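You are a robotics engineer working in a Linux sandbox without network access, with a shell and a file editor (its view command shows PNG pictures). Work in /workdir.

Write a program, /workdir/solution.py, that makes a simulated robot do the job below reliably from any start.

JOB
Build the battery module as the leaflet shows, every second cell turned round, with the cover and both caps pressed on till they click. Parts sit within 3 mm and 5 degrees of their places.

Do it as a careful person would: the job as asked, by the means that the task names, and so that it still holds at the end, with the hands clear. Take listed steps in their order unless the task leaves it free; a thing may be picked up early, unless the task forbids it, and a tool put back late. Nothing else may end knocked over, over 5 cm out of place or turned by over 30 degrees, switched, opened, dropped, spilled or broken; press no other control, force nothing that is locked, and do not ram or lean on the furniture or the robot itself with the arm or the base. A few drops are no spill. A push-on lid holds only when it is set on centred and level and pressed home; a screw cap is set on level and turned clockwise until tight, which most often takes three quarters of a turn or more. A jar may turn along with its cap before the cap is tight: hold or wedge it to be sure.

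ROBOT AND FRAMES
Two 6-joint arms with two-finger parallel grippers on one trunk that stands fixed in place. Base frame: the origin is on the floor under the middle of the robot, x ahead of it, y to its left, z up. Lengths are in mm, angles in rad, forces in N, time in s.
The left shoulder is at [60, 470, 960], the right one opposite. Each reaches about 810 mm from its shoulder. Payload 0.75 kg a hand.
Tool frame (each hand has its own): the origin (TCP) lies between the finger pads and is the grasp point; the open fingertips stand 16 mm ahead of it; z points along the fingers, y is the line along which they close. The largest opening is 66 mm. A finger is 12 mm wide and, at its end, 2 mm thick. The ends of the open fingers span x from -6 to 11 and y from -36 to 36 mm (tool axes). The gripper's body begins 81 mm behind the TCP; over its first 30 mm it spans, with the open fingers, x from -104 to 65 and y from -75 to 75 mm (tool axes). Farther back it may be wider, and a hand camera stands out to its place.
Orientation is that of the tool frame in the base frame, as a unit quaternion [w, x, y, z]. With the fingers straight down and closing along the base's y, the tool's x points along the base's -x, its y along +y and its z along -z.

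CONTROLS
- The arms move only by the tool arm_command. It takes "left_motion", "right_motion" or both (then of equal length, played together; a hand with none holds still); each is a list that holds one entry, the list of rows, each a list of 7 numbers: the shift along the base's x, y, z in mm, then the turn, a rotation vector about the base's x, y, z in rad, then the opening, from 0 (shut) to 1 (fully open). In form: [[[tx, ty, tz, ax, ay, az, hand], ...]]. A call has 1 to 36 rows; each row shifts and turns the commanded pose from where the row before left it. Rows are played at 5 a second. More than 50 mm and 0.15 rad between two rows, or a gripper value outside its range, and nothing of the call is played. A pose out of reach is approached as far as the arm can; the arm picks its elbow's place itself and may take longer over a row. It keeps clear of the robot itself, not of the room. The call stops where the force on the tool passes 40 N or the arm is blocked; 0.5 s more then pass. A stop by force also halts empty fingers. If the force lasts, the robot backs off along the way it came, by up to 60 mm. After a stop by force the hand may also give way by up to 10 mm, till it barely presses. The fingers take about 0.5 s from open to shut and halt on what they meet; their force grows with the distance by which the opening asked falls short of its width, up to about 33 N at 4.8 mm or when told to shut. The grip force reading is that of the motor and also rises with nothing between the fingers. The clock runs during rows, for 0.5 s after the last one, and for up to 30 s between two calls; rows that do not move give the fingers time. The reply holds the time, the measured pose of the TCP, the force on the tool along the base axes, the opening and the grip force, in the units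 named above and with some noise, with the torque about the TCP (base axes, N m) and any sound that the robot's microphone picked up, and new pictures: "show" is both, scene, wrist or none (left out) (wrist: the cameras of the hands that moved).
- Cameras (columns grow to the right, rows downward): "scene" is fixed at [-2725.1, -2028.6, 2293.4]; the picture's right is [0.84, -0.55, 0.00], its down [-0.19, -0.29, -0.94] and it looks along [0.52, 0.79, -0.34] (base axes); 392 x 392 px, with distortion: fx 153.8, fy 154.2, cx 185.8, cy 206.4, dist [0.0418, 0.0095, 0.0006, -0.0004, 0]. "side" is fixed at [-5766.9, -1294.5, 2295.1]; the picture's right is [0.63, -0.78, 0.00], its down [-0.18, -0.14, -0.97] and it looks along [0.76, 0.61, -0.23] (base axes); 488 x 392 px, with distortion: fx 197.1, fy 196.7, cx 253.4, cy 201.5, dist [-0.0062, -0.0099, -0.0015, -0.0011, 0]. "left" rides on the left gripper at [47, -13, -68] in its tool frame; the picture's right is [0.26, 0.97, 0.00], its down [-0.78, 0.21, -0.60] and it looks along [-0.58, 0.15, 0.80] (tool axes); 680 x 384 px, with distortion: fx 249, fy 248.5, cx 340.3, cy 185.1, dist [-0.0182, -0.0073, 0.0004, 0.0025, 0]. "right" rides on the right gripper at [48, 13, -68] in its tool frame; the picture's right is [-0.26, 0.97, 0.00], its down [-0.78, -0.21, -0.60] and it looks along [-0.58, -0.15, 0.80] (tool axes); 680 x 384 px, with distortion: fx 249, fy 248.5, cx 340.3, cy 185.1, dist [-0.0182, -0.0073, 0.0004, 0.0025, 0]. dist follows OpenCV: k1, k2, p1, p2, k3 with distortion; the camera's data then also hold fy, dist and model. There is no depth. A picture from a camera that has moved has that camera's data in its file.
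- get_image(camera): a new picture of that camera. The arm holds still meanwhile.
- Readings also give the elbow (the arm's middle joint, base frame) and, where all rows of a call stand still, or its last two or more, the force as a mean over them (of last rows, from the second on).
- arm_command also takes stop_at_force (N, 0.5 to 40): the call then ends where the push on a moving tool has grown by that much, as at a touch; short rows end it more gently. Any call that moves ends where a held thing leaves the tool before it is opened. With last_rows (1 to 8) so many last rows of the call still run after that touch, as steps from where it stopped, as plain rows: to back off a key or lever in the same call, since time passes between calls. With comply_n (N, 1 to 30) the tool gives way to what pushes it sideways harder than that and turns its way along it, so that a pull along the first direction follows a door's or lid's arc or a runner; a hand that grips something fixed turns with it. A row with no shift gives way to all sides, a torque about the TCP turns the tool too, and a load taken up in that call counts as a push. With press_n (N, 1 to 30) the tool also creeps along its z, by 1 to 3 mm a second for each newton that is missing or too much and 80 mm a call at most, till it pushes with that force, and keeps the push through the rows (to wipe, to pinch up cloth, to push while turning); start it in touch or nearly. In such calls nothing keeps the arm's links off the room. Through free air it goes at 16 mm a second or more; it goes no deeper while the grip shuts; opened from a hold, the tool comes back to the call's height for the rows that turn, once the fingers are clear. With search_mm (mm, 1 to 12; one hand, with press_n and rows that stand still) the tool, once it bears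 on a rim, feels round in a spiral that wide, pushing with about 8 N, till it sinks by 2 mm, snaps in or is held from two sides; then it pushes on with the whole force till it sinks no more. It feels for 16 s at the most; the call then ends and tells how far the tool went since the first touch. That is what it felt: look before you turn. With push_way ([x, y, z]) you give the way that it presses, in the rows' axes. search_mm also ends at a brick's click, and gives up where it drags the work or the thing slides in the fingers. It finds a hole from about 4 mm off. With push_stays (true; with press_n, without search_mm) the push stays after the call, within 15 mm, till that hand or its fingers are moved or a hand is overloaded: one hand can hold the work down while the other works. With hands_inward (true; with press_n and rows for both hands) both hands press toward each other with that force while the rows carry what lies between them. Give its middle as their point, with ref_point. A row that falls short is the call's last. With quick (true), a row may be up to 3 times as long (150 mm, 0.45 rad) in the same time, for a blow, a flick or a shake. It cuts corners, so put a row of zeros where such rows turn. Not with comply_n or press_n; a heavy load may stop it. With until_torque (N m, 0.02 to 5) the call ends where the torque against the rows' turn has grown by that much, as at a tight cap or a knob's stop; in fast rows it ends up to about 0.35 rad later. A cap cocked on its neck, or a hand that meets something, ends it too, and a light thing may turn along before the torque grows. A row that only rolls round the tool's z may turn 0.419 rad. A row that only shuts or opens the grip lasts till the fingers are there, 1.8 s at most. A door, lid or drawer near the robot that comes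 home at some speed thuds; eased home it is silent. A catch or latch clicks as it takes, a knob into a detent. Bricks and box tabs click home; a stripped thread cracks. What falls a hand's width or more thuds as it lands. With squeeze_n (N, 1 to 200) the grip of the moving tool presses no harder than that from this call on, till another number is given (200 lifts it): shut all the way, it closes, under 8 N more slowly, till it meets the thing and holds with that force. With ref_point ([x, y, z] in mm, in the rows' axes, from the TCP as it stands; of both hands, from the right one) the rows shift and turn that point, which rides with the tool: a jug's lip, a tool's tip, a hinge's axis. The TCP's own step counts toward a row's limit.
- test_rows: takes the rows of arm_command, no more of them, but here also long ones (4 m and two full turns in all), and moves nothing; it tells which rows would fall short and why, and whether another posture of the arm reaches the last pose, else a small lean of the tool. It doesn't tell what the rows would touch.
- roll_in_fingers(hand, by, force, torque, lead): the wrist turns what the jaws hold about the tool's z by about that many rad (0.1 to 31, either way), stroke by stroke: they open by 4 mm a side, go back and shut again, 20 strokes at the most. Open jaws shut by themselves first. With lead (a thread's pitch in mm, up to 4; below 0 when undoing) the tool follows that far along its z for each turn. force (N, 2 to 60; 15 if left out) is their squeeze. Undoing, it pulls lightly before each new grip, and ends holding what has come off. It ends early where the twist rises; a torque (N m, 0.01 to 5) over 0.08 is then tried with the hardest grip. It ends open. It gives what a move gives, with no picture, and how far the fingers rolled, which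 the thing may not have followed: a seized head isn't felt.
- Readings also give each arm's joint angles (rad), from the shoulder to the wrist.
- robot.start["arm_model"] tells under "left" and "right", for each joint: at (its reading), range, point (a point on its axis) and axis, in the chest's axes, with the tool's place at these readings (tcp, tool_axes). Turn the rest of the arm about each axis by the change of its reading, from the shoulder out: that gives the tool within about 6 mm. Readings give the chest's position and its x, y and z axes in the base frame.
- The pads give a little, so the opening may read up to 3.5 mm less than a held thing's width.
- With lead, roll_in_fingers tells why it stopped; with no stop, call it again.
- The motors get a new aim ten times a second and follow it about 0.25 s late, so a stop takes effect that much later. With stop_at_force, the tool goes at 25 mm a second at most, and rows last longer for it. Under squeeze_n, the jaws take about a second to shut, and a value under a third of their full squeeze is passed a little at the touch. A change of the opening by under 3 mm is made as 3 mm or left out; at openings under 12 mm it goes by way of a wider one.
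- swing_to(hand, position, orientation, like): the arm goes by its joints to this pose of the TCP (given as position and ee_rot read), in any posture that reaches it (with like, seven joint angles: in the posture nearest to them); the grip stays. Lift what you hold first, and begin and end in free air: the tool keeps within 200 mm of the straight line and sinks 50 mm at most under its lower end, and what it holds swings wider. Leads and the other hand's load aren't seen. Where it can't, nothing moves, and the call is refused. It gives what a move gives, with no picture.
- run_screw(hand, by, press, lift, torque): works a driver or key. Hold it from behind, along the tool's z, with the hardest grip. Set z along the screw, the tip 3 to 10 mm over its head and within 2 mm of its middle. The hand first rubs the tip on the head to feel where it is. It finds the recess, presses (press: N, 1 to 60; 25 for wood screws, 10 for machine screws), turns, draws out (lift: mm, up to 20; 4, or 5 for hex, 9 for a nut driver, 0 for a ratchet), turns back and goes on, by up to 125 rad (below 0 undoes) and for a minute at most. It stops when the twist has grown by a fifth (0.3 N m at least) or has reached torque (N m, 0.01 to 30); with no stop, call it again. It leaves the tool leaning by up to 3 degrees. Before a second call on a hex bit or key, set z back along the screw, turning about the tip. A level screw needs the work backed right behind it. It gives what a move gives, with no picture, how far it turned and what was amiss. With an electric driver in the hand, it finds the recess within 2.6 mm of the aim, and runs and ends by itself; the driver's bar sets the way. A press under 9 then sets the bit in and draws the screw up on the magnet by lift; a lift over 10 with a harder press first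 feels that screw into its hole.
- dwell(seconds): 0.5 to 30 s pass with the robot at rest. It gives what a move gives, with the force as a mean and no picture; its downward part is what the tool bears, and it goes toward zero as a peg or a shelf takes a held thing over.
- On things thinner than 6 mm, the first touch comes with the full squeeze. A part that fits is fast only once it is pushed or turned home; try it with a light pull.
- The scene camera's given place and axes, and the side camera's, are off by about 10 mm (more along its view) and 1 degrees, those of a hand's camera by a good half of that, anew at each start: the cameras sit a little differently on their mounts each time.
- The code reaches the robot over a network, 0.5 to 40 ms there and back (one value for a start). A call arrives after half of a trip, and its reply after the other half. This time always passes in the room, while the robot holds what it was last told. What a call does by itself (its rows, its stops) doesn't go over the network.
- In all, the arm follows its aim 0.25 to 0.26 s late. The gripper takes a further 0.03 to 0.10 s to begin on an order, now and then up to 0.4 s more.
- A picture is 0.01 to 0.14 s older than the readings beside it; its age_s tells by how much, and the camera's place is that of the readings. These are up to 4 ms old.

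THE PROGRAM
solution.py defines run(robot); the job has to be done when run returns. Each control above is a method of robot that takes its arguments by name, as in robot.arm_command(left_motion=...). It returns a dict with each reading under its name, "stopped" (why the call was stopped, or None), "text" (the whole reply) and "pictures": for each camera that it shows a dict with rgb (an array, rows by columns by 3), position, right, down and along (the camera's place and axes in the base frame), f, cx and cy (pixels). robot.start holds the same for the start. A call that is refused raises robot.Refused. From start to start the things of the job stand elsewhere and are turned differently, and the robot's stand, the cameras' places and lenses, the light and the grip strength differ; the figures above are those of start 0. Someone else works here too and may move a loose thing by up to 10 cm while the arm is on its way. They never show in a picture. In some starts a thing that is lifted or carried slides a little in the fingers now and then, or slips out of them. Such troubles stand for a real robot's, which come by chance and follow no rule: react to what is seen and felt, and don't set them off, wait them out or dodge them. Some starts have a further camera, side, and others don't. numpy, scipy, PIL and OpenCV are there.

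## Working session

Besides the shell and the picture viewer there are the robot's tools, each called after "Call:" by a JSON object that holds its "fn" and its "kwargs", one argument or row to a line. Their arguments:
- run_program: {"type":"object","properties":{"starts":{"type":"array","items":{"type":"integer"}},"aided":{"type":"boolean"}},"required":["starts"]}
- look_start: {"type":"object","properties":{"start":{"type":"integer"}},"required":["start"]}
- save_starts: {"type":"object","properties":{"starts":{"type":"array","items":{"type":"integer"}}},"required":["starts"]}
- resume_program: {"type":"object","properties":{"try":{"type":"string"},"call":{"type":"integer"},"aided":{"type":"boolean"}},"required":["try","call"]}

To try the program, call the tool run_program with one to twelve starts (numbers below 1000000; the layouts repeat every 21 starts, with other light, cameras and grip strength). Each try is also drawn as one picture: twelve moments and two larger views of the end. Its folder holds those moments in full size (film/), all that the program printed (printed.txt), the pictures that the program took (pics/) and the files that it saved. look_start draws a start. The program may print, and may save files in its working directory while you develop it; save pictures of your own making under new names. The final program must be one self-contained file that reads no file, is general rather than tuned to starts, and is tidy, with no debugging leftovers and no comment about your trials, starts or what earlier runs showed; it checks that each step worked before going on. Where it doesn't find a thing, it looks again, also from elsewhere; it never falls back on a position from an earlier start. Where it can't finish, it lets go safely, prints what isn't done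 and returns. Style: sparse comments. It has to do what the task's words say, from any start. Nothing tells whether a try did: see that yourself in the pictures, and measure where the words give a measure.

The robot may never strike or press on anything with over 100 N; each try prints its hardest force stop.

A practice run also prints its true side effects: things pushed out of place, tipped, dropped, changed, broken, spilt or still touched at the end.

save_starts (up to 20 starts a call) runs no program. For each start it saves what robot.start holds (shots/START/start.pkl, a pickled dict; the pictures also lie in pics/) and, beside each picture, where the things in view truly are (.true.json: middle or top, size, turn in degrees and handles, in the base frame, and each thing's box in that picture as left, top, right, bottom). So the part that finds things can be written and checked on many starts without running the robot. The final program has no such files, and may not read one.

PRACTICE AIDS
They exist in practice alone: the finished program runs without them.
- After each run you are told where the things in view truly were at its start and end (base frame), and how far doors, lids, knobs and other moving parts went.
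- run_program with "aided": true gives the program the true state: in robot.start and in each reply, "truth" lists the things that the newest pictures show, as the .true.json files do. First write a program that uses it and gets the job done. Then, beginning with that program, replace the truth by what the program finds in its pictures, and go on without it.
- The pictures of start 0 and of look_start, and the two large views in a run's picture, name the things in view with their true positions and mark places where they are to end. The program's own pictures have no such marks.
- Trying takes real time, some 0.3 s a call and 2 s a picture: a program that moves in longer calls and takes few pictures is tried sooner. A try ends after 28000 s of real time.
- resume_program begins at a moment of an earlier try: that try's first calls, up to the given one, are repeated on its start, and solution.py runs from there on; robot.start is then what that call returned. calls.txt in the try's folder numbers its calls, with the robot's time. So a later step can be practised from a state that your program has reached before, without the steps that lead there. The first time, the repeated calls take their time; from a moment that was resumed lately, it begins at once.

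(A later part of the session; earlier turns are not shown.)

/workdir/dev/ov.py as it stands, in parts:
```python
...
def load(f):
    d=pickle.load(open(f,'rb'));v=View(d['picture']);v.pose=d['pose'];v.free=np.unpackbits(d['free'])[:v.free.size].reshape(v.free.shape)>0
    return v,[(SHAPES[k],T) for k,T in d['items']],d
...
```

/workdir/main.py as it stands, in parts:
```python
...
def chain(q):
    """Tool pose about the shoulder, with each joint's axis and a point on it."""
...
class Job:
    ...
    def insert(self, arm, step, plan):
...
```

```bash
cd /workdir && cat src/f_world.py src/d_search.py; cat dev/shim.py dev/sol_std.py dev/rep.py
```

```text
# ---------------------------------------------------------------- what is where

Sighting = namedtuple("Sighting", "arm q thing pose information gradient")
ARM_SPREAD = np.array([5, 5, 5, 0.012, 0.012, 0.004, 0.015, 0.015, 0.015, 0.05, 0.05, 0.05,
                       0.7, 0.7, 0.7, 0.005, 0.005, 0.005])
ON_TABLE = np.array([300, 300, 0.1, 0.001, 0.001, 3])
NEARBY = np.array([3, 3, 0.1, 0.001, 0.001, 0.05])
NOISE = np.diag(np.array([0.25, 0.25, 0.3, 0.003, 0.003, 0.002]) ** 2)
PLAY = np.diag(np.array([0.5, 0.5, 0.1, 0.001, 0.001, 0.005]) ** 2)
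MAP_STEP = 5.0


class Thing:
    """A part at rest. Once it has moved, a new Thing stands for it."""

    def __init__(self, kind, pose, spread=ON_TABLE, loose=True):
        self.kind, self.shape, self.loose = kind, SHAPES[kind], loose
        self.pose = self.anchor = pose
        self.prior = np.diag(np.asarray(spread, float) ** -2.0)
        if loose:
            A = np.kron(np.eye(2), pose[:3, :3])
            self.prior = A.T @ self.prior @ A
        self.index, self.seen, self.favour = None, 0.0, 0.0


class World:
    def __init__(self, arms):
        self.arms, self.things, self.past, self.sightings = arms, [], [], []
        self.covariance = np.diag(np.tile(ARM_SPREAD, len(arms)) ** 2)
        self.settled = 0
        self.grid = np.stack(np.meshgrid(*(np.arange(*AREA[:, k], MAP_STEP) for k in (0, 1)), indexing="ij"), -1)
        self.mat = np.zeros(self.grid.shape[:2])
        self.table, self.boards, self.lost = None, [], {}

    def add(self, thing):
        thing.index = len(self.covariance)
        self.covariance = np.pad(self.covariance, (0, 6))
        self.covariance[-6:, -6:] = np.linalg.inv(thing.prior)
        self.things.append(thing)
        return thing

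    def remove(self, thing):
        if thing in self.things:
            self.things.remove(thing)
            self.past.append(thing)

    def renew(self, thing):
        self.remove(thing)
        own = slice(thing.index, thing.index + 6)
        fresh = Thing(thing.kind, thing.pose, loose=thing.loose)
        fresh.prior, fresh.seen, fresh.favour = np.linalg.inv(self.covariance[own, own] + PLAY), thing.seen, thing.favour
        return self.add(fresh)

    def all(self, kind):
        return [thing for thing in self.things if thing.kind == kind]

    def lacking(self):
        """The kinds of which a part has not been found."""
        have = [t.kind for t in self.things] + [arm.held.kind for arm in self.arms if arm.held]
        if "stand" not in have and "separator" not in have:
            return [k for k in KINDS if have.count(k) < KINDS[k][0] and k not in ("stand", "separator")]
        return [k for k in KINDS if have.count(k) < KINDS[k][0] and k != "rack"]

    def linearise(self, arm, q, pose):
        """A pose as the camera has it, and how that changes with the arm's errors."""
        tool, base = arm.pose(q), arm.base()
        J = np.c_[adjoint(base), arm.jacobian(q, np.zeros(3)), adjoint(tool)]
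        first = 18 * self.arms.index(arm)
        return inv(tool @ arm.mount) @ pose, -adjoint(inv(pose)) @ J, np.arange(first, first + 18)

    def adjust(self, rounds):
        """Bundle adjustment of the arms' errors and the things' poses."""
        things = self.things + self.past
        for _ in range(rounds):
            H, g = np.zeros_like(self.covariance), np.zeros(len(self.covariance))
            for i, arm in enumerate(self.arms):
                own = np.arange(18 * i, 18 * i + 18)
                H[own, own], g[own] = ARM_SPREAD ** -2.0, -arm.errors * ARM_SPREAD ** -2.0
            for thing in things:
                own = slice(thing.index, thing.index + 6)
                H[own, own], g[own] = thing.prior, thing.prior @ log(inv(thing.pose) @ thing.anchor)
            for i, s in enumerate(self.sightings):
                pose, J, columns = self.linearise(s.arm, s.q, s.thing.pose)
                J, columns = np.c_[J, np.eye(6)], np.r_[columns, s.thing.index + np.arange(6)]
                r = log(inv(pose) @ s.pose) + s.gradient
                w = 1 / (1 + r @ s.information @ r / 30) if i < self.settled else 1
                H[np.ix_(columns, columns)] += w * J.T @ s.information @ J
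                g[columns] += w * J.T @ s.information @ r
            self.covariance, self.settled = np.linalg.inv(H), len(self.sightings)
            step = self.covariance @ g
            for i, arm in enumerate(self.arms):
                arm.errors = arm.errors + step[18 * i:18 * i + 18]
            for thing in things:
                thing.pose = thing.pose @ exp(step[thing.index:thing.index + 6])

    def scene(self, arm, view, without=None):
        items = [(t.shape, inv(view.pose) @ t.pose) for t in self.things if t is not without]
        return items + ([(arm.held.shape, inv(arm.mount) @ arm.held.pose)] if arm.held else [])

    def measure(self, arm, view, thing, start=None):
        """Fits a thing to the picture and keeps the sighting if it is good."""
        expected, J, columns = self.linearise(arm, view.q, thing.pose)
        J, columns = np.c_[J, np.eye(6)], np.r_[columns, thing.index + np.arange(6)]
        spread = 2 * J @ self.covariance[np.ix_(columns, columns)] @ J.T + 4 * NOISE
        doubt = np.sqrt(np.trace(spread[:3, :3])) * view.focal[0] / norm(apply(expected, thing.shape.middle))
        reaches = (7, 3, 3) if start is not None else (5, 3) if doubt < 2 else (10, 5, 3) if doubt < 6 else (24, 12, 6, 3)
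        others = self.scene(arm, view, thing)
        fit = view.fit(thing.shape, expected, spread, others, reaches, start)
        if fit is None or fit.match < 0.55 or fit.hits < 12:
            return False
        shown, alike, _ = view.agreement([(thing.shape, fit.pose)] + others)
        if shown < 0.15 * thing.loose or alike < 0.6:
            return False
        H = fit.information / 2
        soft = np.linalg.solve(np.eye(6) + H @ NOISE, H)
        offset = np.linalg.solve(H + 1e-3 * np.linalg.inv(spread), fit.gradient / 2)
        self.sightings.append(Sighting(arm, view.q, thing, fit.pose, (soft + soft.T) / 2, offset))
        thing.seen += fit.match * min(shown, 0.8)
        if thing.kind in ("cell", "cover"):
            thing.favour += view.favour([(thing.shape, fit.pose)] + others)
        view.measured.add(thing)
        return True

    def observe(self, arm, view, kinds=KINDS):
        """Checks the known things against a picture, and searches it for those that are lacking."""
        view.pose = arm.pose(view.q) @ arm.mount
        gone = []
        for thing in sorted(self.things, key=lambda t: -norm(t.shape.high - t.shape.low)):
            items = [(thing.shape, inv(view.pose) @ thing.pose)] + self.scene(arm, view, thing)
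            shown, alike, bare = view.agreement(items)
            if shown < (0.2 if thing.loose else 0.02) or norm(items[0][1][:3, 3]) > 620 or thing in view.measured:
                continue
            before = self.covariance[18 * self.arms.index(arm) + 11, 18 * self.arms.index(arm) + 11]
            if self.measure(arm, view, thing):
                if before > 0.01 ** 2:
                    self.adjust(2)
                    view.pose = arm.pose(view.q) @ arm.mount
            elif shown > 0.45 and (bare > 0.3 or thing.seen < 0.6) and thing.loose:
                gone.append(thing)
        for thing in gone:
            self.remove(thing)
            self.lost[thing.kind] = thing.pose[:2, 3]
        if self.settled < len(self.sightings):
            self.adjust(2)
        view.pose = arm.pose(view.q) @ arm.mount
        for kind in self.lacking():
            if kind in kinds:
                self.discover(arm, view, kind)
        for thing in [t for t in self.things if t.loose and t.favour < -8]:
            self.remove(thing)
            self.measure(arm, view, self.add(Thing(thing.kind, thing.pose @ HALF_TURN, NEARBY)))

    def take_stock(self, views):
        """Searches the pictures for the large parts first, since bits of them can pass for small ones."""
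        for kinds in (("case", "rack", "cover", "cell"), KINDS):
            for arm, view in views:
                self.observe(arm, view, kinds)
        for arm, view in views:
            self.map(arm, view)
        self.chart()

    def unexplained(self, arm, view):
        _, index, _ = view.draw(self.scene(arm, view), (0, 0), view.size, 1)
        return view.free & (cv2.dilate(np.uint8(index > 0), np.ones((3, 3), np.uint8)) == 0)

    def discover(self, arm, view, kind):
        free = self.unexplained(arm, view)
        for quality, pose in search(view, free, kind):
            if quality < 0.74 or kind not in self.lacking():
                return
            if kind in SMALL and not on_mat(view, free, SHAPES[kind], pose):
                continue
            parts = [Thing(kind, pose, loose=kind != "case")]
            if kind == "rack":
                parts = [Thing("stand", pose)] + [Thing("separator", pose @ T) for T in RACK]
                fit = view.fit(SHAPES[kind], inv(view.pose) @ pose, np.diag([10, 10, 5, 0.03, 0.03, 0.1]) ** 2,
                               self.scene(arm, view), (10, 5, 3))
                if fit is None or fit.match < 0.6:
                    continue
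                for part in parts:
                    part.start = fit.pose @ inv(pose) @ part.pose
            if any(norm((t.pose - p.pose)[:2, 3]) < 22 for t in self.things for p in parts if t.kind != "stand"):
                continue
            for part in parts:
                self.add(part)
            if sum(self.measure(arm, view, p, getattr(p, "start", inv(view.pose) @ p.pose)) for p in parts) > len(parts) / 2:
                self.adjust(2)
                view.pose = arm.pose(view.q) @ arm.mount
            else:
                del self.things[-len(parts):], self.sightings[self.settled:]
                self.covariance = self.covariance[:parts[0].index, :parts[0].index]

    def map(self, arm, view):
        """Tallies where the bare mat shows, and tells where it does from close by."""
        P = apply(inv(view.pose), np.dstack([self.grid, np.full(self.mat.shape, TABLE)]))
        u = np.rint(view.pixel(P)).astype(int)
        inside = (P[..., 2] > 40) & (norm(P) < 750) & ((u >= 0) & (u < view.size)).all(-1)
        x, y = u[inside].T
        tally = np.zeros(self.mat.shape)
        tally[inside] = self.unexplained(arm, view)[y, x] * np.where(view.hues[y, x] == GREEN, 1, -0.5)
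        self.mat += tally
        return (tally > 0) & (norm(P) < 480)

    def chart(self):
        """Finds the table's outline, and takes what else stands on it for a board that leans back."""
        outline = np.zeros(self.mat.shape, np.uint8)
        cv2.fillConvexPoly(outline, cv2.convexHull(cv2.findNonZero(cv2.erode(np.uint8(self.mat >= 1), np.ones((3, 3))))), 1)
        self.table = outline > 0
        other = cv2.morphologyEx(np.uint8((self.mat < -0.9) & self.table), cv2.MORPH_OPEN, np.ones((7, 25), np.uint8))
        count, labels = cv2.connectedComponents(other)
        self.boards = []
        for label in range(1, count):
            columns = np.flatnonzero((labels == label).any(0))
            x, y = self.grid[(labels == label)[:, columns].argmax(0), columns].T
            inner = slice(len(x) // 6, len(x) - len(x) // 6)
            slope, foot = np.polyfit(y[inner] - y.mean(), x[inner], 1)
            if np.ptp(y) > 250 and abs(slope) < 0.6 and foot > 450:
                pose = planar(foot - 5, y.mean(), TABLE, -np.arctan(slope)) @ frame(R=turn(1, 0.4))
                self.boards.append((pose, np.array([[(0, 200), (-np.ptp(y) / 2, np.ptp(y) / 2), (0, 310)]])))
                self.table &= labels != label
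# ---------------------------------------------------------------- searching a picture

# Per kind: how many there are, the grid step of the search, and the hues that must be near.
KINDS = {"case": (1, 7, [ORANGE]), "rack": (1, 7, [YELLOW]), "cover": (1, 7, [RED, WHITE]), "cell": (4, 5, [BLUE]),
         "separator": (3, 4, [YELLOW]), "stand": (1, 7, [ORANGE]), "link": (3, 3, [ORANGE]),
         "red cap": (1, 3, [RED]), "black cap": (1, 3, [DARK])}
SMALL = ("link", "red cap", "black cap")
HEIGHT = {"case": 8.0, "separator": 6.0}
AREA = np.array([(170.0, -900.0), (1000.0, 750.0)])
BEARINGS, ELEVATIONS = 16, np.radians([30, 52, 75])


def rest_pose(kind, rest):
    """A part's pose over the table's origin: rest 0 is upright."""
    return planar(0, 0, TABLE + HEIGHT.get(kind, 0.0))


@lru_cache(None)
def templates(kind, rest):
    """For each way of looking at a part: points on it and just beside it, and the hues that suit them."""
    shape, T = SHAPES[kind], rest_pose(kind, rest)
    middle, size = apply(T, shape.middle), norm(shape.high - shape.low)
    lens, rng = Lens(36000 / size, 36000 / size, 80, 80, 160, 160), np.random.default_rng(0)
    rim = int(np.clip(600 / size, 4, 14))
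    beside = np.where(SUITS[np.unique(shape.paints[shape.paints != PAINTS.index("pit")])].max(0) > 0.5, 0.1, 0.5)
    beside[GREEN] = 1
    points, suits = [], []
    for bearing, elevation in itertools.product(np.arange(BEARINGS) * 2 * np.pi / BEARINGS, ELEVATIONS):
        R = turn(2, bearing) @ turn(1, -np.pi / 2 - elevation)
        camera = frame(middle - 300 * R[:, 2], R)
        depth, index, faces = lens.draw([(shape, inv(camera) @ T)], (0, 0), (160, 160), 1)
        paint = faces[index, 1].astype(int)
        weight = (paint > 0) / np.sqrt(np.bincount(paint.ravel())[paint] + 200)
        inside = rng.choice(paint.size, 72, p=weight.ravel() / weight.sum())
        gap = cv2.distanceTransform(np.uint8(paint == 0), cv2.DIST_L2, 3)
        outside = rng.choice(np.flatnonzero((gap > 0.6 * rim) & (gap <= rim)), 48)
        depth = np.where(paint > 0, depth, cv2.dilate(depth, np.ones((2 * rim + 3,) * 2, np.uint8)))
        order = rng.permutation(120)
        chosen = np.r_[inside, outside][order]
        u = np.c_[chosen % 160, chosen // 160].astype(float)
        points.append(apply(camera, lens.ray(u) / depth.ravel()[chosen, None]))
        suits.append(np.vstack([SUITS[paint.ravel()[inside]], np.tile(beside, (48, 1))])[order])
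    return np.float32(points), np.float32(suits)


def score(view, hues, kind, rest, places, count):
    """How well the hues (8: hidden) suit a part at each of these places (x, y, yaw)."""
    points, suits = templates(kind, rest)
    suits = np.dstack([suits, np.full(suits.shape[:2], 0.42, np.float32)])
    to_camera, scores = np.float32(inv(view.pose)), []
    for part in np.array_split(np.float32(places), len(places) * count // 200000 + 1):
        d = view.pose[:2, 3] - part[:, :2]
        bearing = np.rint((np.arctan2(d[:, 1], d[:, 0]) - part[:, 2]) * BEARINGS / 2 / np.pi).astype(int) % BEARINGS
        elevation = np.arctan2(view.pose[2, 3] - TABLE - 30, norm(d))
        way = bearing * len(ELEVATIONS) + np.abs(elevation[:, None] - ELEVATIONS).argmin(1)
        T = to_camera @ np.float32(frame(np.c_[part[:, :2], np.zeros(len(part))], turn(2, part[:, 2])))
        u = np.clip(np.rint(view.pixel(apply(T, points[way, :count]))), 0, view.size - 1).astype(int)
        scores.append(suits[way[:, None], np.arange(count), hues[u[..., 1], u[..., 0]]].mean(1))
    return np.concatenate(scores)


def search(view, free, kind, rest=0):
    """Likely poses of a part in the free pixels, best first."""
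    shape, (_, step, needed), T = SHAPES[kind], KINDS[kind], rest_pose(kind, rest)
    hues = np.where(free, view.hues, 8)
    hues[[0, -1]] = hues[:, [0, -1]] = 8
    grid = np.stack(np.meshgrid(*(np.arange(*AREA[:, k], step) for k in (0, 1)), indexing="ij"), -1)
    P = apply(inv(view.pose), np.dstack([grid, np.full(grid.shape[:2], apply(T, shape.middle)[2])]))
    u = np.clip(np.rint(view.pixel(P)), 0, view.size - 1).astype(int)
    seen = np.where((P[..., 2] > 40) & (norm(P) < 750), hues[u[..., 1], u[..., 0]], 8)
    size = norm((shape.high - shape.low)[:2])
    seeds = cv2.dilate(np.uint8((seen != GREEN) & (seen != 8)), np.ones((3, 3), np.uint8)) > 0
    for hue in needed + [GREEN]:
        seeds &= cv2.blur(np.float32(seen == hue), (int(size / step) + 3,) * 2) > (0.1 if hue == GREEN else 0.008)
    if not seeds.any():
        return []
    sweep = 2 * np.pi / shape.turns if shape.turns else 0.1
    yaws = np.arange(-0.4, 0.41, 0.1) if kind == "case" else np.arange(0, sweep, 2.2 * step / size)
    places = np.array([np.c_[grid[seeds], np.full(seeds.sum(), yaw)] for yaw in yaws]).reshape(-1, 3)
    places = places[np.argsort(-score(view, hues, kind, rest, places, 16))[:4000]]
    scores, found = score(view, hues, kind, rest, places, 120), []
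    while len(found) < 6 and scores.max() > 0.62:
        place = places[scores.argmax()]
        for scale in (0.6, 0.3):
            near = place + np.mgrid[-2:3, -2:3, -2:3].reshape(3, -1).T * scale * np.array([step, step, 1.6 * step / size])
            fine = score(view, hues, kind, rest, near, 120)
            place = near[fine.argmax()]
        found.append((fine.max(), planar(place[0], place[1], 0, place[2] * (shape.turns > 0)) @ T))
        scores[norm(places[:, :2] - place[:2]) < max(18, 0.3 * size)] = 0
    return sorted(found, key=lambda f: -f[0])


def on_mat(view, free, shape, pose):
    """Whether the mat shows all round a small part."""
    x, y, _ = apply(pose, shape.middle)
    u = view.pixel(apply(inv(view.pose), circle(x, y, TABLE, norm(shape.high - shape.low) / 2 + 12, 40)))
    u = np.rint(u[((u > 0) & (u < view.size - 1)).all(1)]).astype(int)
    hues = view.hues[u[:, 1], u[:, 0]][free[u[:, 1], u[:, 0]]]
    return len(hues) > 12 and (hues == GREEN).mean() > 0.68
"""dev harness: logs calls, pickles checkpoints, saves overlays"""
import sys,pickle,time,os,re,glob,traceback,copy
os.environ.setdefault('OPENBLAS_NUM_THREADS','1')
sys.path.insert(0,'/workdir');sys.path.insert(0,'/workdir/dev')
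import main
from main import *
from data import overlay,tpose,KIND
from PIL import Image
cv2.setNumThreads(1)
np.set_printoptions(precision=2,suppress=True,linewidth=220)
class Spy:
    def __init__(s,robot,n=0):
        s.r=robot;s.start=robot.start;s.n=n;s.Refused=robot.Refused;s.last=robot.start;s.newest=robot.start.get('truth')
    def __getattr__(s,k):
        f=getattr(s.r,k)
        def g(**kw):
            s.n+=1;r=f(**kw)
            if 'clock' in r: s.last=r
            t=r.get('text','')
            odd=[l for l in t.split('\n') if not re.match(r'(clock|left|right|chest|head|pictures|truth|stops so far|$)',l)]
            if odd or r.get('stopped'): dbg('  #',k,' | '.join(odd)[:170])
            if 'truth' in r and r.get('pictures'): s.newest=r['truth']
            return r
        return g
S=None;LOG=None
def fmt(x):
    if isinstance(x,np.ndarray) and x.shape==(6,): return '[%.1f %.1f %.1f | %.1f %.1f %.1f]'%(*x[:3],*np.degrees(x[3:]))
    if isinstance(x,np.ndarray): return '('+' '.join('%.1f'%v for v in x.ravel())+')'
    if isinstance(x,float): return '%.2f'%x
    if isinstance(x,tuple): return ' '.join(map(fmt,x))
    return str(x)
def dbg(*a):
    LOG.write(f"{S.n} "+' '.join(map(fmt,a))+'\n');LOG.flush()
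def snap(view,items,tag):
    if os.environ.get('NOSNAP'): return
    os.makedirs('ov',exist_ok=True)
    Image.fromarray(np.hstack([np.uint8(view.image)[::-1,::-1],overlay(view,items)])).save(f'ov/{S.n:04d}_{tag}.jpg',quality=88)
    name={id(v):k for k,v in SHAPES.items()}
    pickle.dump(dict(picture=view.picture,free=np.packbits(view.free),pose=view.pose,items=[(name.get(id(s)),T) for s,T in items],truth=getattr(S,'newest',None)),open(f'ov/{S.n:04d}_{tag}.pkl','wb'))
def checkpoint(job,tag):
    keep=[(a,a.robot) for a in job.arms]
    for a in job.arms: a.robot=None
    os.makedirs('ck',exist_ok=True)
    pickle.dump((S.n,job),open(f"ck/{S.n:04d}_{S.last['clock']:.1f}.pkl",'wb'))
    for a,r in keep: a.robot=r
    dbg('==',tag,'t=%.0f cpu=%.0f'%(S.last['clock'],time.process_time()))
_vi=View.__init__
def _init(s,p): _vi(s,p);s.picture=p
View.__init__=_init
def true(step):
    """true pose of the step's part relative to its place"""
    tr=[tpose(t) for t in getattr(S,'newest',None) or [] if t['name'] in KIND]
    case=[T for k,T in tr if k=='case'];mine=[T for k,T in tr if k==step.kind]
    if not case or not mine: return '-'
    G=planar(*case[0][:3,3])@step.pose;T=min(mine,key=lambda T:norm((T-G)[:3,3]))
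    return 'true',(T-G)[:3,3]
main.dbg,main.snap,main.checkpoint,main.true=dbg,snap,checkpoint,true
def begin(robot):
    global S,LOG
    LOG=open('log.txt','w');S=Spy(robot)
    if robot.start['clock']>1:
        st=os.getcwd().split('_start')[-1].split('_')[0]
        c=sorted(glob.glob(f"/workdir/runs/*_start{st}/ck/*_{robot.start['clock']:.1f}.pkl"))
        assert c,('no checkpoint',robot.start['clock'])
        S.n,job=pickle.load(open(c[0],'rb'))
        for a in job.arms:
            a.robot=S
            if a.held: a.held.shape=SHAPES[a.held.kind]
        fresh={s.name:s for s in leaflet_steps()}
        for s in job.steps: fresh[s.name].__dict__.update({k:v for k,v in s.__dict__.items() if k in KEEP})
        job.steps=list(fresh.values())
        for t in job.world.things: t.shape=SHAPES[t.kind];t.loose&=t.kind!='case'
        return job,S,True
    return Job(S),S,False
KEEP=('thing','clicked','done','pressed')
import sys
sys.path.insert(0,'/workdir/dev')
from shim import *
def run(robot):
    job,S,resumed=begin(robot)
    try:
        if not resumed: job.survey()
        dbg('lacking',job.world.lacking(),[b[0][:3,3] for b in job.world.boards])
        for step in job.steps:
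            if not step.done: job.achieve(step)
        for arm in job.arms: job.park(arm)
        dbg('FINISHED');print('finished')
    except Exception: dbg(traceback.format_exc());print(traceback.format_exc()[-80:])
import sys,glob,re,collections
for d in sorted(glob.glob(f'/workdir/runs/{sys.argv[1]}*_start*')):
    try: L=open(d+'/log.txt').read().split('\n')
    except OSError: continue
    ck=[l for l in L if ' == ' in l]
    c=collections.OrderedDict()
    for l in L:
        for k,p in (('F40','  # .*40 N'),('blocked','  # .*blocked'),('left tool','  # .*left the tool'),('reach','TROUBLE out of reach'),('thud','heard:(?! snap$)'),('moved',' moved'),('hunt',' hunt '),('slip?',r'slip\?'),('inspect',' inspect '),('setdown','set down')):
            if re.search(p,l): c.setdefault(k,[]).append(l.split()[0])
        m=re.search(r'TROUBLE (?!stopped|out of reach)(.*)',l)
        if m: c.setdefault(m.group(1)[:40],[]).append(l.split()[0])
    err=[l for l in L if re.match(r'\S*(Error|Stuck|Trouble)',l)]
    print('##',d.split('/')[-1],'FINISHED' if any('FINISHED' in l for l in L) else 'FAILED '+' '.join(err[-1:])[:90],'|',ck[-1] if ck else '','gates',sum(' gate ' in l for l in L))
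    if c: print('    '+'; '.join(f"{k}x{len(v)}@{','.join(v[:4])}" for k,v in c.items()))
```

```bash
cd /workdir && ls runs/028_start22 runs/012_start14 runs/013_start7 runs/014_start4 | head -60; head -c 1200 runs/028_start22/calls.txt; echo; grep -n -B3 -A3 "40 N" runs/028_start22/log.txt | cut -c1-220 | head -60
```

```text
runs/012_start14:
D.pkl
calls.txt
film
film.png
log.txt
pics
printed.txt
solution.py

runs/013_start7:
calls.txt
film
film.png
log.txt
pics
printed.txt
solution.py

runs/014_start4:
calls.txt
film
film.png
printed.txt
solution.py

runs/028_start22:
calls.txt
ck
film
film.png
log.txt
ov
pics
printed.txt
solution.py
1 2.2 s swing_to
2 3.9 s swing_to
3 5.8 s arm_command
4 9.2 s arm_command
5 12.3 s arm_command
6 20.1 s arm_command
7 21.3 s arm_command
8 29.0 s arm_command
9 32.0 s arm_command
10 35.7 s arm_command
11 40.5 s arm_command
12 45.7 s arm_command
13 47.6 s arm_command
14 51.0 s arm_command
15 54.0 s arm_command
16 61.8 s arm_command
17 62.9 s arm_command
18 70.7 s arm_command
19 73.6 s arm_command
20 77.4 s arm_command
21 82.2 s arm_command
22 87.3 s arm_command
23 102.5 s arm_command
24 103.6 s arm_command
25 105.1 s arm_command
26 107.5 s arm_command
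27 108.8 s arm_command
28 110.9 s arm_command
29 112.4 s arm_command
30 113.7 s arm_command
31 115.7 s arm_command
32 118.2 s arm_command
33 126.9 s arm_command
34 132.8 s arm_command
35 134.9 s arm_command
36 136.2 s arm_command
37 137.6 s arm_command
38 138.9 s arm_command
39 140.2 s arm_command
40 141.6 s arm_command
41 142.9 s arm_command
42 144.6 s arm_command
43 146.6 s arm_command
44 148.6 s arm_command
45 149.9 s arm_command
46 151.2 s arm_command
47 152.6 s arm_command
48 153.7 s arm_command
49 155.4 s arm_command
50 157.1 s arm_command
51 159.0 s arm_command
52 161.3 s arm_command
53 162.0 s swing_to
54 163.0 s arm_command
55
10-34 grip 0.73 253 [-0.2 -0.0 -0.0 | -0.0 0.1 -0.0] 27.70
11-42 gate 95 (0.0 0.0) False [2.8 -0.8 101.7 | -0.7 -0.8 0.3] [5.6 -4.2 92.8 | -2.1 -1.1 0.5] (-4.9 -7.3 -6.8)
12-43 grip 0.73 257 [-0.1 -0.0 -0.0 | -0.0 0.1 0.0] 27.70
13:48   # arm_command stopped in row 3 (right hand): the force on the tool passed its limit at 40 N (the readings are from after the stop); the commanded pose is now the measured one
14-49 gate 95 (0.0 0.0) False [-3.4 0.3 88.2 | -0.3 1.1 -0.3] [2.4 -0.1 93.5 | -0.7 -0.2 0.2] (12.0 16.7 -7.1)
15-50 grip 0.70 263 [-0.1 -0.0 0.0 | -0.0 -0.0 0.0] 27.70
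16:51   # arm_command stopped in row 4 (right hand): the force on the tool passed its limit at 40 N (the readings are from after the stop); the commanded pose is now the measured one
17:51 TROUBLE stopped in row 4 (right hand): the force on the tool passed its limit at 40 N (the readings are from
18-51 == cell 1 t=159 cpu=13
19-51 place cell 1 (554.5 -48.3 753.0) cost 1.3 14 True
20:54   # arm_command stopped in row 3 (right hand): the force on the tool passed its limit at 40 N (the readings are from after the stop); the commanded pose is now the measured one
21:54 TROUBLE stopped in row 3 (right hand): the force on the tool passed its limit at 40 N (the readings are from
22-54 == cell 1 t=163 cpu=13
23-54 place cell 1 (554.5 -48.3 753.0) cost 1.3 14 True
24:57   # arm_command stopped in row 3 (right hand): the force on the tool passed its limit at 40 N (the readings are from after the stop); the commanded pose is now the measured one
25:57 TROUBLE stopped in row 3 (right hand): the force on the tool passed its limit at 40 N (the readings are from
26-57 == cell 1 t=166 cpu=13
27-57 place cell 1 (554.5 -48.3 753.0) cost 1.3 14 True
28:58   # arm_command stopped in row 7 (right hand): the force on the tool passed its limit at 40 N (the readings are from after the stop); the commanded pose is now the measured one
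29:58 TROUBLE stopped in row 7 (right hand): the force on the tool passed its limit at 40 N (the readings are from
30-58 == cell 1 t=169 cpu=13
31-58 place cell 1 (554.5 -48.3 753.0) cost 1.3 14 True
32:61   # arm_command stopped in row 9 (right hand): the force on the tool passed its limit at 40 N (the readings are from after the stop); the commanded pose is now the measured one
33:61 TROUBLE stopped in row 9 (right hand): the force on the tool passed its limit at 40 N (the readings are from
34-61 == cell 1 t=173 cpu=13
35-61 place cell 1 (554.5 -48.3 753.0) cost 1.3 14 True
36:64   # arm_command stopped in row 4 (right hand): the force on the tool passed its limit at 40 N (the readings are from after the stop); the commanded pose is now the measured one
37:64 TROUBLE stopped in row 4 (right hand): the force on the tool passed its limit at 40 N (the readings are from
38-64 == cell 1 t=177 cpu=14
39-64 place cell 1 (554.5 -48.3 753.0) cost 1.3 14 True
40:67   # arm_command stopped in row 3 (right hand): the force on the tool passed its limit at 40 N (the readings are from after the stop); the commanded pose is now the measured one
41:67 TROUBLE stopped in row 3 (right hand): the force on the tool passed its limit at 40 N (the readings are from
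42-67 == cell 1 t=181 cpu=14
43-67 place cell 1 (554.5 -48.3 753.0) cost 1.3 14 True
44:70   # arm_command stopped in row 3 (right hand): the force on the tool passed its limit at 40 N (the readings are from after the stop); the commanded pose is now the measured one
45:70 TROUBLE stopped in row 3 (right hand): the force on the tool passed its limit at 40 N (the readings are from
46-70 == cell 1 t=184 cpu=14
47-70 place cell 1 (554.5 -48.3 753.0) cost 1.3 14 True
48:73   # arm_command stopped in row 4 (right hand): the force on the tool passed its limit at 40 N (the readings are from after the stop); the commanded pose is now the measured one
49:73 TROUBLE stopped in row 4 (right hand): the force on the tool passed its limit at 40 N (the readings are from
50-73 == cell 1 t=187 cpu=14
51-73 place cell 1 (554.5 -48.3 753.0) cost 1.3 14 True
52:76   # arm_command stopped in row 3 (right hand): the force on the tool passed its limit at 40 N (the readings are from after the stop); the commanded pose is now the measured one
53:76 TROUBLE stopped in row 3 (right hand): the force on the tool passed its limit at 40 N (the readings are from
54-76 == cell 1 t=191 cpu=14
55-76 place cell 1 (554.5 -48.3 753.0) cost 1.3 14 True
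56:79   # arm_command stopped in row 4 (right hand): the force on the tool passed its limit at 40 N (the readings are from after the stop); the commanded pose is now the measured one
57:79 TROUBLE stopped in row 4 (right hand): the force on the tool passed its limit at 40 N (the readings are from
58-79 == cell 1 t=194 cpu=14
59-79 place cell 1 (554.5 -48.3 753.0) cost 1.3 14 True
60:82   # arm_command stopped in row 5 (right hand): the force on the tool passed its limit at 40 N (the readings are from after the stop); the commanded pose is now the measured one
61:82 TROUBLE stopped in row 5 (right hand): the force on the tool passed its limit at 40 N (the readings are from
62-82 == cell 1 t=198 cpu=14
63-82 place cell 1 (554.5 -48.3 753.0) cost 1.3 14 True
64:85   # arm_command stopped in row 4 (right hand): the force on the tool passed its limit at 40 N (the readings are from after the stop); the commanded pose is now the measured one
65:85 TROUBLE stopped in row 4 (right hand): the force on the tool passed its limit at 40 N (the readings are from
66-85 == cell 1 t=201 cpu=14
67-85 place cell 1 (554.5 -48.3 753.0) cost 1.3 14 True
68:88   # arm_command stopped in row 4 (right hand): the force on the tool passed its limit at 40 N (the readings are from after the stop); the commanded pose is now the measured one
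69:88 TROUBLE stopped in row 4 (right hand): the force on the tool passed its limit at 40 N (the readings are from
```

```bash
cd /workdir && grep -oh "limit at [0-9.]* N" runs/*/log.txt | sort | uniq -c; cat runs/012_start14/solution.py | head -60; head -30 runs/012_start14/log.txt | cut -c1-200; cat runs/013_start7/solution.py | head -60;  head -40 runs/013_start7/log.txt | cut -c1-200
```

```text
    251 limit at 40 N
      2 limit at 42 N
      2 limit at 43 N
      2 limit at 46 N
      2 limit at 48 N
import sys
sys.path.insert(0,'/workdir/dev')
from shim import *
def run(robot):
    job,S,resumed=begin(robot);D=[]
    for a in job.arms: a.swing(posture(a,*PARKED))
    for a in job.arms:
      s=np.sign(SHOULDER[a.side][1])
      def Q(q2,pitch):
          u=(q2-BEND)/2;q1=pitch-u-BEND;return np.array([s*.3,q1,q2,0,np.pi-.5-q1-q2,0])
      def go(q,tag):
          if a.lost: 
              try: a.swing(a.q)
              except Exception as e: dbg('swing',e)
          ok=a.glide([np.linspace(a.q,q,8)],20,rest=2)
          D.append((a.side,tag,ok,a.q.copy(),a.aim.copy(),a.force.copy(),np.array(a.reply[a.side+'_torque']),a.reply['stopped']))
      for pitch in (1.15,1.4):
        go(Q(1.5,pitch),'start')
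        L=[1.3,1.1,1.0,.9,.8,.72,.65,.58,.5,.42]
        for q2 in L: go(Q(q2,pitch),'out')
        for q2 in L[::-1][1:]: go(Q(q2,pitch),'in')
      for q2 in (1.0,.7,.5):
        for pitch,t in ((1.2,'x'),(1.26,'down'),(1.2,'up')): go(Q(q2,pitch),t)
      go(posture(a,*PARKED),'x')
    pickle.dump(D,open('D.pkl','wb'))
import sys
sys.path.insert(0,'/workdir/dev')
from shim import *
def run(robot):
    job,S,resumed=begin(robot)
    a=job.arms[1];a.swing(posture(a,*PARKED))
    def Q(q2,pitch):
        u=(q2-BEND)/2;q1=pitch-u-BEND;return np.array([0,q1,q2,0,np.pi-.5-q1-q2,0])
    def rep(tag): dbg(tag,'F',a.force,'T',np.array(a.reply['right_torque'])*10,'dq',(a.q-q0)*1e3,'q-aim',(a.q-a.aim)*1e3,'p',a.read[:3,3]-p0)
    a.glide([np.linspace(a.q,Q(1.2,1.4),8)],30,rest=2)
    a.glide([np.linspace(a.q,Q(1.0,1.4),8)],20,rest=2);q0=a.q.copy();p0=a.read[:3,3].copy();rep('out')
    a.play([],5);rep('rest')
    def step(d,tag):
        T=chain(a.aim)[0];T=frame(T[:3,3]+d[:3],exp(np.array(d,float))[:3,:3]@T[:3,:3]);a.play([inverse(T)],3);rep(tag)
    for i in range(14): step([-.25,0,0,0,0,0],'in')
    for i in range(8): step([.25,0,0,0,0,0],'out')
    for i in range(10): step([0,0,2,0,0,0],'up')
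    for i in range(12): step([0,.5,0,0,0,0],'left')
    for i in range(8): step([0,0,0,0,0,.002],'yaw')
3 out F (-24.9 -0.1 -0.9) T (0.7 -2.7 -0.1) dq [0.0 0.0 0.0 | 0.0 0.0 0.0] q-aim [-2.8 14.7 6.0 | 57.3 441.7 -343.8] p (0.0 0.0 0.0)
4 rest F (-23.4 -0.0 -0.5) T (0.8 -2.4 0.3) dq [0.0 0.0 -2.0 | 0.0 0.0 0.0] q-aim [-2.8 14.7 4.0 | 57.3 441.7 -343.8] p (0.3 0.1 0.2)
5 in F (-21.1 -0.3 -0.1) T (0.3 -2.4 -0.1) dq [0.0 0.0 -3.0 | 0.0 0.0 0.0] q-aim [-2.8 15.8 0.9 | 57.5 498.0 -344.1] p (0.5 0.1 0.4)
6 in F (-18.6 -0.5 -0.1) T (0.2 -2.0 0.0) dq [0.0 1.0 -5.0 | 0.0 57.3 0.0] q-aim [-2.8 17.9 -3.2 | 57.7 611.5 -344.4] p (0.6 0.3 0.6)
7 in F (-4.2 -0.2 1.8) T (0.6 0.2 0.0) dq [0.0 1.0 -5.0 | 0.0 57.3 0.0] q-aim [-2.8 19.1 -5.3 | 57.9 667.5 -344.7] p (0.7 0.3 0.4)
8 in F (-4.2 -0.5 1.9) T (0.4 0.2 0.1) dq [2.0 1.0 -5.0 | 0.0 57.3 0.0] q-aim [-0.8 20.2 -7.4 | 58.1 723.3 -345.1] p (0.6 0.4 0.2)
9 in F (-4.2 -0.2 1.6) T (0.6 0.4 0.5) dq [2.0 1.0 -5.0 | 0.0 57.3 0.0] q-aim [-0.8 21.3 -9.5 | 58.3 779.0 -345.4] p (0.5 0.4 -0.3)
10 in F (-3.9 -0.2 1.6) T (0.8 -0.2 0.2) dq [2.0 1.0 -5.0 | 0.0 57.3 0.0] q-aim [-0.8 22.4 -11.6 | 58.5 834.5 -345.7] p (0.5 0.4 -0.5)
11 in F (-3.2 -0.5 1.9) T (0.6 0.1 0.1) dq [2.0 3.0 -5.0 | 0.0 57.3 0.0] q-aim [-0.8 25.5 -13.6 | 58.7 889.9 -346.0] p (0.4 0.5 -0.7)
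12 in F (-2.7 -0.3 1.3) T (0.6 0.3 0.3) dq [2.0 3.0 -5.0 | 0.0 57.3 0.0] q-aim [-0.8 26.6 -15.7 | 58.9 945.1 -346.3] p (0.4 0.5 -0.8)
13 in F (11.1 -0.7 3.4) T (0.5 2.9 0.0) dq [2.0 3.0 -2.0 | -57.3 -114.6 0.0] q-aim [-0.8 27.7 -14.8 | 1.8 828.3 -346.7] p (0.0 0.5 -2.2)
14 in F (10.1 -0.3 3.0) T (0.4 2.7 0.2) dq [2.0 3.0 0.0 | -57.3 -114.6 0.0] q-aim [-0.8 28.8 -14.8 | 2.0 883.3 -347.0] p (-0.2 0.5 -2.6)
15 in F (13.6 -0.1 2.9) T (1.0 3.0 0.1) dq [2.0 3.0 4.0 | -57.3 -229.2 0.0] q-aim [-0.8 29.9 -12.9 | 2.2 823.4 -347.3] p (-0.9 0.7 -3.9)
16 in F (14.6 -0.6 2.5) T (0.7 3.0 -0.1) dq [2.0 3.0 9.0 | -57.3 -401.1 0.0] q-aim [-0.8 31.0 -9.9 | 2.4 706.2 -347.6] p (-1.5 0.8 -5.9)
17 in F (12.9 -0.2 2.1) T (0.5 3.2 0.1) dq [2.0 3.0 11.0 | -57.3 -401.1 0.0] q-aim [-0.8 32.1 -10.0 | 2.6 760.7 -347.9] p (-1.7 0.8 -6.2)
18 in F (11.4 -0.2 1.7) T (0.6 2.6 0.1) dq [2.0 3.0 11.0 | -57.3 -515.7 0.0] q-aim [-0.8 33.2 -12.0 | 2.8 700.4 -348.3] p (-1.8 1.0 -6.6)
19 out F (1.7 -0.0 0.1) T (0.0 -0.6 0.2) dq [2.0 3.0 12.0 | -57.3 -515.7 0.0] q-aim [-0.8 32.1 -9.0 | 2.6 646.1 -347.9] p (-1.9 1.0 -6.7)
20 out F (-3.6 -0.3 -0.9) T (0.6 -1.3 -0.3) dq [2.0 3.0 11.0 | -57.3 -515.7 0.0] q-aim [-0.8 31.0 -7.9 | 2.4 591.6 -347.6] p (-1.9 1.0 -6.6)
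21 out F (-3.3 -0.2 -0.5) T (0.3 -0.8 -0.1) dq [2.0 3.0 11.0 | -57.3 -515.7 0.0] q-aim [-0.8 29.9 -5.9 | 2.2 537.0 -347.3] p (-1.9 1.0 -6.5)
22 out F (-2.7 -0.2 -0.4) T (-0.4 -1.0 0.0) dq [2.0 3.0 11.0 | -57.3 -515.7 0.0] q-aim [-0.8 28.8 -3.8 | 2.0 482.2 -347.0] p (-1.8 1.0 -6.5)
23 out F (-19.2 -0.4 -2.3) T (0.2 -2.7 0.5) dq [2.0 3.0 9.0 | -57.3 -343.8 0.0] q-aim [-0.8 27.7 -3.8 | 1.8 599.1 -346.7] p (-2.1 1.1 -6.2)
24 out F (-17.6 -0.3 -2.3) T (0.2 -2.5 0.3) dq [2.0 3.0 9.0 | -57.3 -343.8 0.0] q-aim [-0.8 26.6 -1.7 | 1.6 544.1 -346.3] p (-1.9 1.1 -5.7)
25 out F (-15.1 -0.3 -1.6) T (0.0 -2.3 0.1) dq [2.0 3.0 7.0 | -57.3 -229.2 0.0] q-aim [-0.8 25.5 -1.6 | 1.4 603.4 -346.0] p (-1.7 1.1 -5.3)
26 out F (-15.4 0.2 -0.9) T (0.4 -1.3 0.1) dq [2.0 3.0 5.0 | -57.3 -229.2 0.0] q-aim [-0.8 24.4 -1.6 | 1.2 548.0 -345.7] p (-1.2 0.7 -5.2)
27 up F (-19.5 -0.0 -2.2) T (-0.2 -2.7 0.0) dq [2.0 3.0 5.0 | -57.3 0.0 0.0] q-aim [-0.8 26.4 1.6 | 0.4 483.9 -344.5] p (-1.7 0.6 -5.0)
28 up F (-13.4 -0.5 -2.1) T (0.0 -2.5 0.1) dq [2.0 3.0 2.0 | -57.3 286.5 0.0] q-aim [-0.8 28.3 1.8 | -0.4 475.3 -343.3] p (-1.6 0.8 -4.0)
29 up F (-15.7 0.0 -2.2) T (0.2 -1.5 0.5) dq [2.0 3.0 -9.0 | -57.3 802.1 0.0] q-aim [-0.8 30.2 -5.9 | -1.2 694.1 -342.2] p (-0.9 1.1 -1.4)
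30 up F (-18.1 -0.1 -3.0) T (0.1 -2.4 0.4) dq [2.0 3.0 -9.0 | -57.3 974.0 0.0] q-aim [-0.8 32.0 -2.5 | -1.9 567.2 -341.0] p (-1.1 1.1 -1.1)
31 up F (-17.0 -0.2 -3.4) T (0.1 -2.8 0.5) dq [2.0 3.0 -10.0 | -57.3 1260.5 0.0] q-aim [-0.8 33.8 -0.0 | -2.7 553.2 -339.8] p (-1.8 0.9 -0.7)
32 up F (-11.3 -0.3 -2.8) T (0.1 -0.6 0.1) dq [2.0 3.0 -19.0 | -57.3 1776.2 0.0] q-aim [-0.8 35.5 -5.5 | -3.5 766.5 -338.6] p (-1.0 1.0 2.2)
33 up F (-15.6 -0.6 -3.8) T (0.3 -2.8 0.3) dq [2.0 3.0 -21.0 | -57.3 2062.6 57.3] q-aim [-0.8 37.3 -3.9 | -4.2 748.7 -280.2] p (-1.8 1.0 2.5)
34 up F (-16.1 -0.6 -3.9) T (0.4 -2.6 0.5) dq [2.0 1.0 -28.0 | -57.3 2406.4 57.3] q-aim [-0.8 36.9 -7.3 | -4.9 786.4 -279.0] p (-1.3 1.0 4.3)
35 up F (-8.1 -0.1 -3.5) T (0.2 -2.2 -0.4) dq [2.0 1.0 -30.0 | -57.3 2578.3 57.3] q-aim [-0.8 38.6 -5.5 | -5.7 650.2 -277.9] p (-1.0 1.1 5.4)
36 up F (-12.5 0.0 -4.3) T (0.0 -3.0 0.0) dq [2.0 1.0 -31.0 | -57.3 2864.8 57.3] q-aim [-0.8 40.1 -2.7 | -6.4 626.7 -276.7] p (-1.6 1.3 5.5)
37 left F (0.1 -0.6 -1.9) T (0.7 1.5 -0.1) dq [3.0 1.0 -33.0 | -57.3 2864.8 57.3] q-aim [-0.7 40.1 -4.7 | 26.6 626.2 -343.0] p (-1.4 1.4 5.9)
38 left F (-3.7 -0.4 -2.3) T (0.2 -0.6 0.3) dq [3.0 1.0 -33.0 | -57.3 2864.8 57.3] q-aim [-1.6 40.1 -4.6 | 59.5 625.5 -409.2] p (-1.3 1.3 6.5)
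39 left F (-7.5 -0.7 -3.3) T (0.2 -2.2 -0.1) dq [3.0 1.0 -33.0 | -57.3 2864.8 57.3] q-aim [-2.5 40.1 -4.6 | 92.5 624.7 -475.5] p (-1.1 1.4 6.9)
40 left F (-4.5 -0.5 -2.8) T (-1.0 2.9 0.2) dq [5.0 1.0 -35.0 | -171.9 2979.4 286.5] q-aim [-1.4 40.1 -6.6 | 10.9 738.4 -312.5] p (-1.2 2.3 7.1)
41 left F (3.6 -0.3 -0.8) T (-0.5 2.9 0.1) dq [5.0 1.0 -35.0 | -171.9 2864.8 286.5] q-aim [-2.4 40.1 -6.6 | 43.9 622.7 -378.8] p (-0.9 2.4 7.4)
42 left F (4.1 -0.1 -0.6) T (-0.3 2.4 0.5) dq [5.0 0.0 -35.0 | -171.9 2864.8 286.5] q-aim [-3.3 39.1 -6.5 | 76.8 621.5 -445.0] p (-0.8 2.5 7.6)
```

```bash
cd /workdir && cat > /tmp/tau.py <<'E'
import sys,pickle
sys.path.insert(0,'/workdir');sys.path.insert(0,'/workdir/dev')
from main import *
np.set_printoptions(precision=2,suppress=True,linewidth=200)
def Jac(q):
    T,axes,points=chain(q)
    return np.vstack([np.cross(axes,T[:3,3]-points).T*1e-3,axes.T])
for r in ('012_start14',):
    D=pickle.load(open(f'runs/{r}/D.pkl','rb'))
    for side,tag,ok,q,aim,F,T,st in D[:50]:
        print(side[0],tag,ok,q[[1,2,4]],'F',F,'T',T,'tau',Jac(q).T@np.r_[F,T])
E
python3 /tmp/tau.py
```

```text
l start True [0.3  1.5  0.85] F [-14.8   -5.3   -2.26] T [-0.02  0.38 -0.03] tau [-0.4   1.21  5.09 -0.    3.35  0.07]
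l out True [0.41 1.3  0.94] F [-17.55  -6.2   -5.16] T [ 0.19 -0.31 -0.02] tau [-0.43  1.9   5.69 -0.03  3.41  0.06]
l out True [0.51 1.1  1.04] F [-20.55  -6.62  -6.37] T [ 0.16 -0.33  0.01] tau [-0.13  2.41  6.19  0.01  4.04  0.02]
l out True [0.56 1.   1.09] F [-22.4   -7.45  -7.09] T [ 0.13 -0.28 -0.01] tau [-0.27  2.78  6.55 -0.04  4.52  0.03]
l out True [0.61 0.9  1.15] F [-24.31  -7.32  -7.63] T [ 0.2  -0.28  0.  ] tau [0.12 2.94 6.65 0.14 4.87 0.05]
l out True [0.66 0.8  1.19] F [-26.41  -7.52  -8.76] T [ 0.06 -0.34 -0.05] tau [0.29 3.5  7.   0.06 5.33 0.03]
l out True [0.7  0.71 1.24] F [-27.5   -8.76  -9.05] T [-0.01 -0.31 -0.02] tau [-0.16  3.63  6.96 -0.15  5.65 -0.03]
l out True [0.73 0.64 1.28] F [-28.32  -8.75  -9.96] T [ 0.02 -0.34 -0.07] tau [-0.05  4.09  7.05 -0.09  5.84  0.02]
l out True [0.77 0.58 1.31] F [-29.21  -8.78 -10.42] T [ 0.03 -0.35 -0.04] tau [ 0.13  4.32  7.01 -0.04  6.02 -0.  ]
l out True [0.81 0.49 1.35] F [-28.27  -8.92  -9.76] T [ 0.05 -0.33 -0.07] tau [-0.16  3.98  6.3  -0.1   5.82  0.04]
l out True [0.86 0.4  1.4 ] F [-24.92  -8.42  -8.37] T [ 0.18 -0.28  0.05] tau [-0.4   3.35  5.08 -0.03  5.11 -0.  ]
l in True [0.81 0.5  1.34] F [32.35  9.16  8.41] T [-0.11  0.33  0.04] tau [-0.49 -2.74 -6.11 -0.15 -6.36 -0.04]
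l in True [0.77 0.57 1.31] F [33.07 10.44  8.84] T [-0.11  0.32  0.02] tau [ 0.13 -2.94 -6.77  0.03 -6.6  -0.02]
l in True [0.73 0.64 1.27] F [32.64  9.86  8.59] T [-0.12  0.33  0.04] tau [-0.16 -2.83 -6.99 -0.06 -6.46 -0.04]
l in True [0.69 0.72 1.23] F [31.28 10.13  8.18] T [-0.14  0.32  0.02] tau [ 0.32 -2.7  -7.06  0.06 -6.21 -0.04]
l in True [0.65 0.8  1.19] F [29.62  8.24  7.56] T [-0.02  0.37  0.03] tau [-0.52 -2.46 -6.92 -0.07 -5.76  0.02]
l in True [0.6  0.89 1.14] F [27.58  8.11  6.87] T [-0.05  0.36 -0.02] tau [-0.27 -2.16 -6.77 -0.02 -5.34  0.05]
l in True [0.55 1.   1.09] F [25.82  7.41  5.46] T [-0.16  0.31  0.03] tau [-0.31 -1.48 -6.37 -0.16 -4.89 -0.06]
l in True [0.5  1.11 1.03] F [23.62  7.5   4.88] T [-0.16  0.31  0.02] tau [ 0.12 -1.31 -6.18 -0.03 -4.47 -0.05]
l in True [0.4  1.3  0.94] F [20.59  6.4   3.08] T [-0.21  0.37  0.02] tau [ 0.03 -0.48 -5.4  -0.09 -3.66 -0.06]
l start True [0.56 1.49 0.6 ] F [4.21 1.17 5.74] T [-0.08  0.39  0.  ] tau [-0.08 -3.27 -3.05  0.02 -0.92  0.02]
l out True [0.66 1.3  0.69] F [-19.06  -4.76  -0.19] T [ 0.01 -0.32 -0.01] tau [ 0.63  1.52  5.43  0.06  3.16 -0.03]
l out True [0.76 1.1  0.79] F [-21.82  -7.43  -0.71] T [ 0.12 -0.33 -0.03] tau [-0.44  2.03  5.93 -0.07  3.78  0.03]
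l out True [0.81 1.   0.84] F [-23.49  -7.77  -1.23] T [ 0.18 -0.26 -0.02] tau [-0.34  2.55  6.28  0.03  4.18  0.06]
l out True [0.86 0.89 0.9 ] F [-25.7   -8.31  -1.58] T [ 0.04 -0.37  0.05] tau [-0.13  2.84  6.49 -0.13  4.56 -0.08]
l out True [0.91 0.81 0.94] F [-27.65  -7.88  -1.94] T [ 0.02 -0.34 -0.01] tau [ 0.37  3.28  6.71  0.02  4.93 -0.03]
l out True [0.95 0.72 0.99] F [-28.96  -9.54  -1.54] T [ 0.01 -0.32  0.02] tau [-0.35  3.15  6.56 -0.18  5.23 -0.06]
l out True [0.99 0.65 1.01] F [-6.18 -2.33  0.46] T [-0.2   0.3   0.03] tau [-0.24  0.59  1.48 -0.17  1.47 -0.07]
l out True [1.02 0.58 1.06] F [-29.27  -8.85  -1.75] T [ 0.13 -0.28  0.03] tau [ 0.17  3.28  6.02  0.07  5.26 -0.01]
l out True [1.06 0.49 1.1 ] F [-30.48  -9.65  -1.87] T [ 0.13 -0.32 -0.02] tau [-0.11  3.42  5.87  0.    5.48  0.03]
l out True [1.11 0.43 1.12] F [9.36 3.74 0.97] T [-0.16  0.35 -0.06] tau [ 0.51 -1.2  -1.7   0.1  -1.49  0.03]
l in True [1.06 0.49 1.1 ] F [32.61  9.39 -0.47] T [0.   0.21 0.01] tau [-0.48 -1.95 -5.31 -0.06 -5.71  0.02]
l in True [1.01 0.58 1.05] F [35.53 10.51  0.08] T [-0.02  0.36 -0.01] tau [-0.34 -2.46 -6.44  0.01 -6.17  0.05]
l in True [0.98 0.65 1.02] F [34.73 10.44 -0.04] T [-0.03  0.39  0.04] tau [-0.17 -2.28 -6.58  0.04 -5.99  0.01]
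l in True [0.95 0.71 0.98] F [33.67  9.86 -0.04] T [-0.06  0.37  0.  ] tau [-0.37 -2.23 -6.69 -0.04 -5.78  0.03]
l in True [0.9  0.8  0.94] F [31.98  9.04 -0.4 ] T [-0.02  0.35  0.02] tau [-0.53 -1.97 -6.68 -0.05 -5.46  0.02]
l in True [0.85 0.9  0.89] F [29.17  8.37 -1.19] T [-0.08  0.36  0.  ] tau [-0.42 -1.16 -6.09 -0.07 -4.84  0.01]
l in True [0.8  1.   0.84] F [26.71  7.71 -1.6 ] T [0.01 0.39 0.02] tau [-0.33 -0.8  -5.82  0.04 -4.35  0.04]
l in True [0.75 1.1  0.79] F [24.63  7.21 -2.09] T [-0.03  0.35  0.02] tau [-0.23 -0.41 -5.5   0.01 -3.96  0.02]
l in True [0.65 1.29 0.69] F [20.56  5.7  -3.53] T [ 0.08 -0.04  0.  ] tau [-0.37  0.29 -4.83 -0.02 -3.45  0.03]
l x True [0.6  1.01 1.03] F [-1.25 -0.96 -7.89] T [ 0.09 -0.3   0.  ] tau [-0.34  4.49  3.09 -0.09  0.7  -0.  ]
l down True [0.67 1.   0.98] F [-21.43  -6.29  -2.92] T [-0.18  0.33 -0.05] tau [ 0.15  2.34  6.11 -0.01  4.58  0.01]
l up True [0.6  1.   1.04] F [ 0.38  0.67 -6.96] T [ 0.06 -0.34  0.  ] tau [ 0.32  3.95  2.31  0.05  0.23 -0.02]
l x True [0.75 0.72 1.18] F [-27.66  -9.24  -8.23] T [ 0.16 -0.3  -0.01] tau [-0.42  3.94  7.11 -0.06  5.58  0.04]
l down True [0.82 0.69 1.13] F [-24.57  -7.8   -3.89] T [-0.03  0.38  0.01] tau [-0.13  2.86  6.    0.05  5.28  0.03]
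l up True [0.75 0.7  1.19] F [24.96  7.35  2.77] T [ 0.01 -0.33  0.02] tau [-0.21 -1.11 -5.04 -0.15 -5.16 -0.06]
l x True [0.85 0.51 1.29] F [-29.14  -9.23  -8.93] T [ 0.07 -0.35  0.02] tau [-0.09  4.32  6.61 -0.07  5.88 -0.04]
l down True [0.92 0.49 1.23] F [-28.53  -9.31  -5.45] T [ 0.17 -0.19  0.04] tau [-0.24  3.26  5.75  0.04  5.56  0.02]
l up True [0.85 0.51 1.28] F [29.67  9.65  4.48] T [ 0.04 -0.34 -0.05] tau [ 0.23 -1.97 -5.58  0.01 -6.24  0.01]
l x True [-0.35  2.03  1.46] F [11.83  2.66  3.19] T [-0.09 -0.35  0.05] tau [ 0.37 -0.28 -4.08  0.11 -2.75 -0.05]
```

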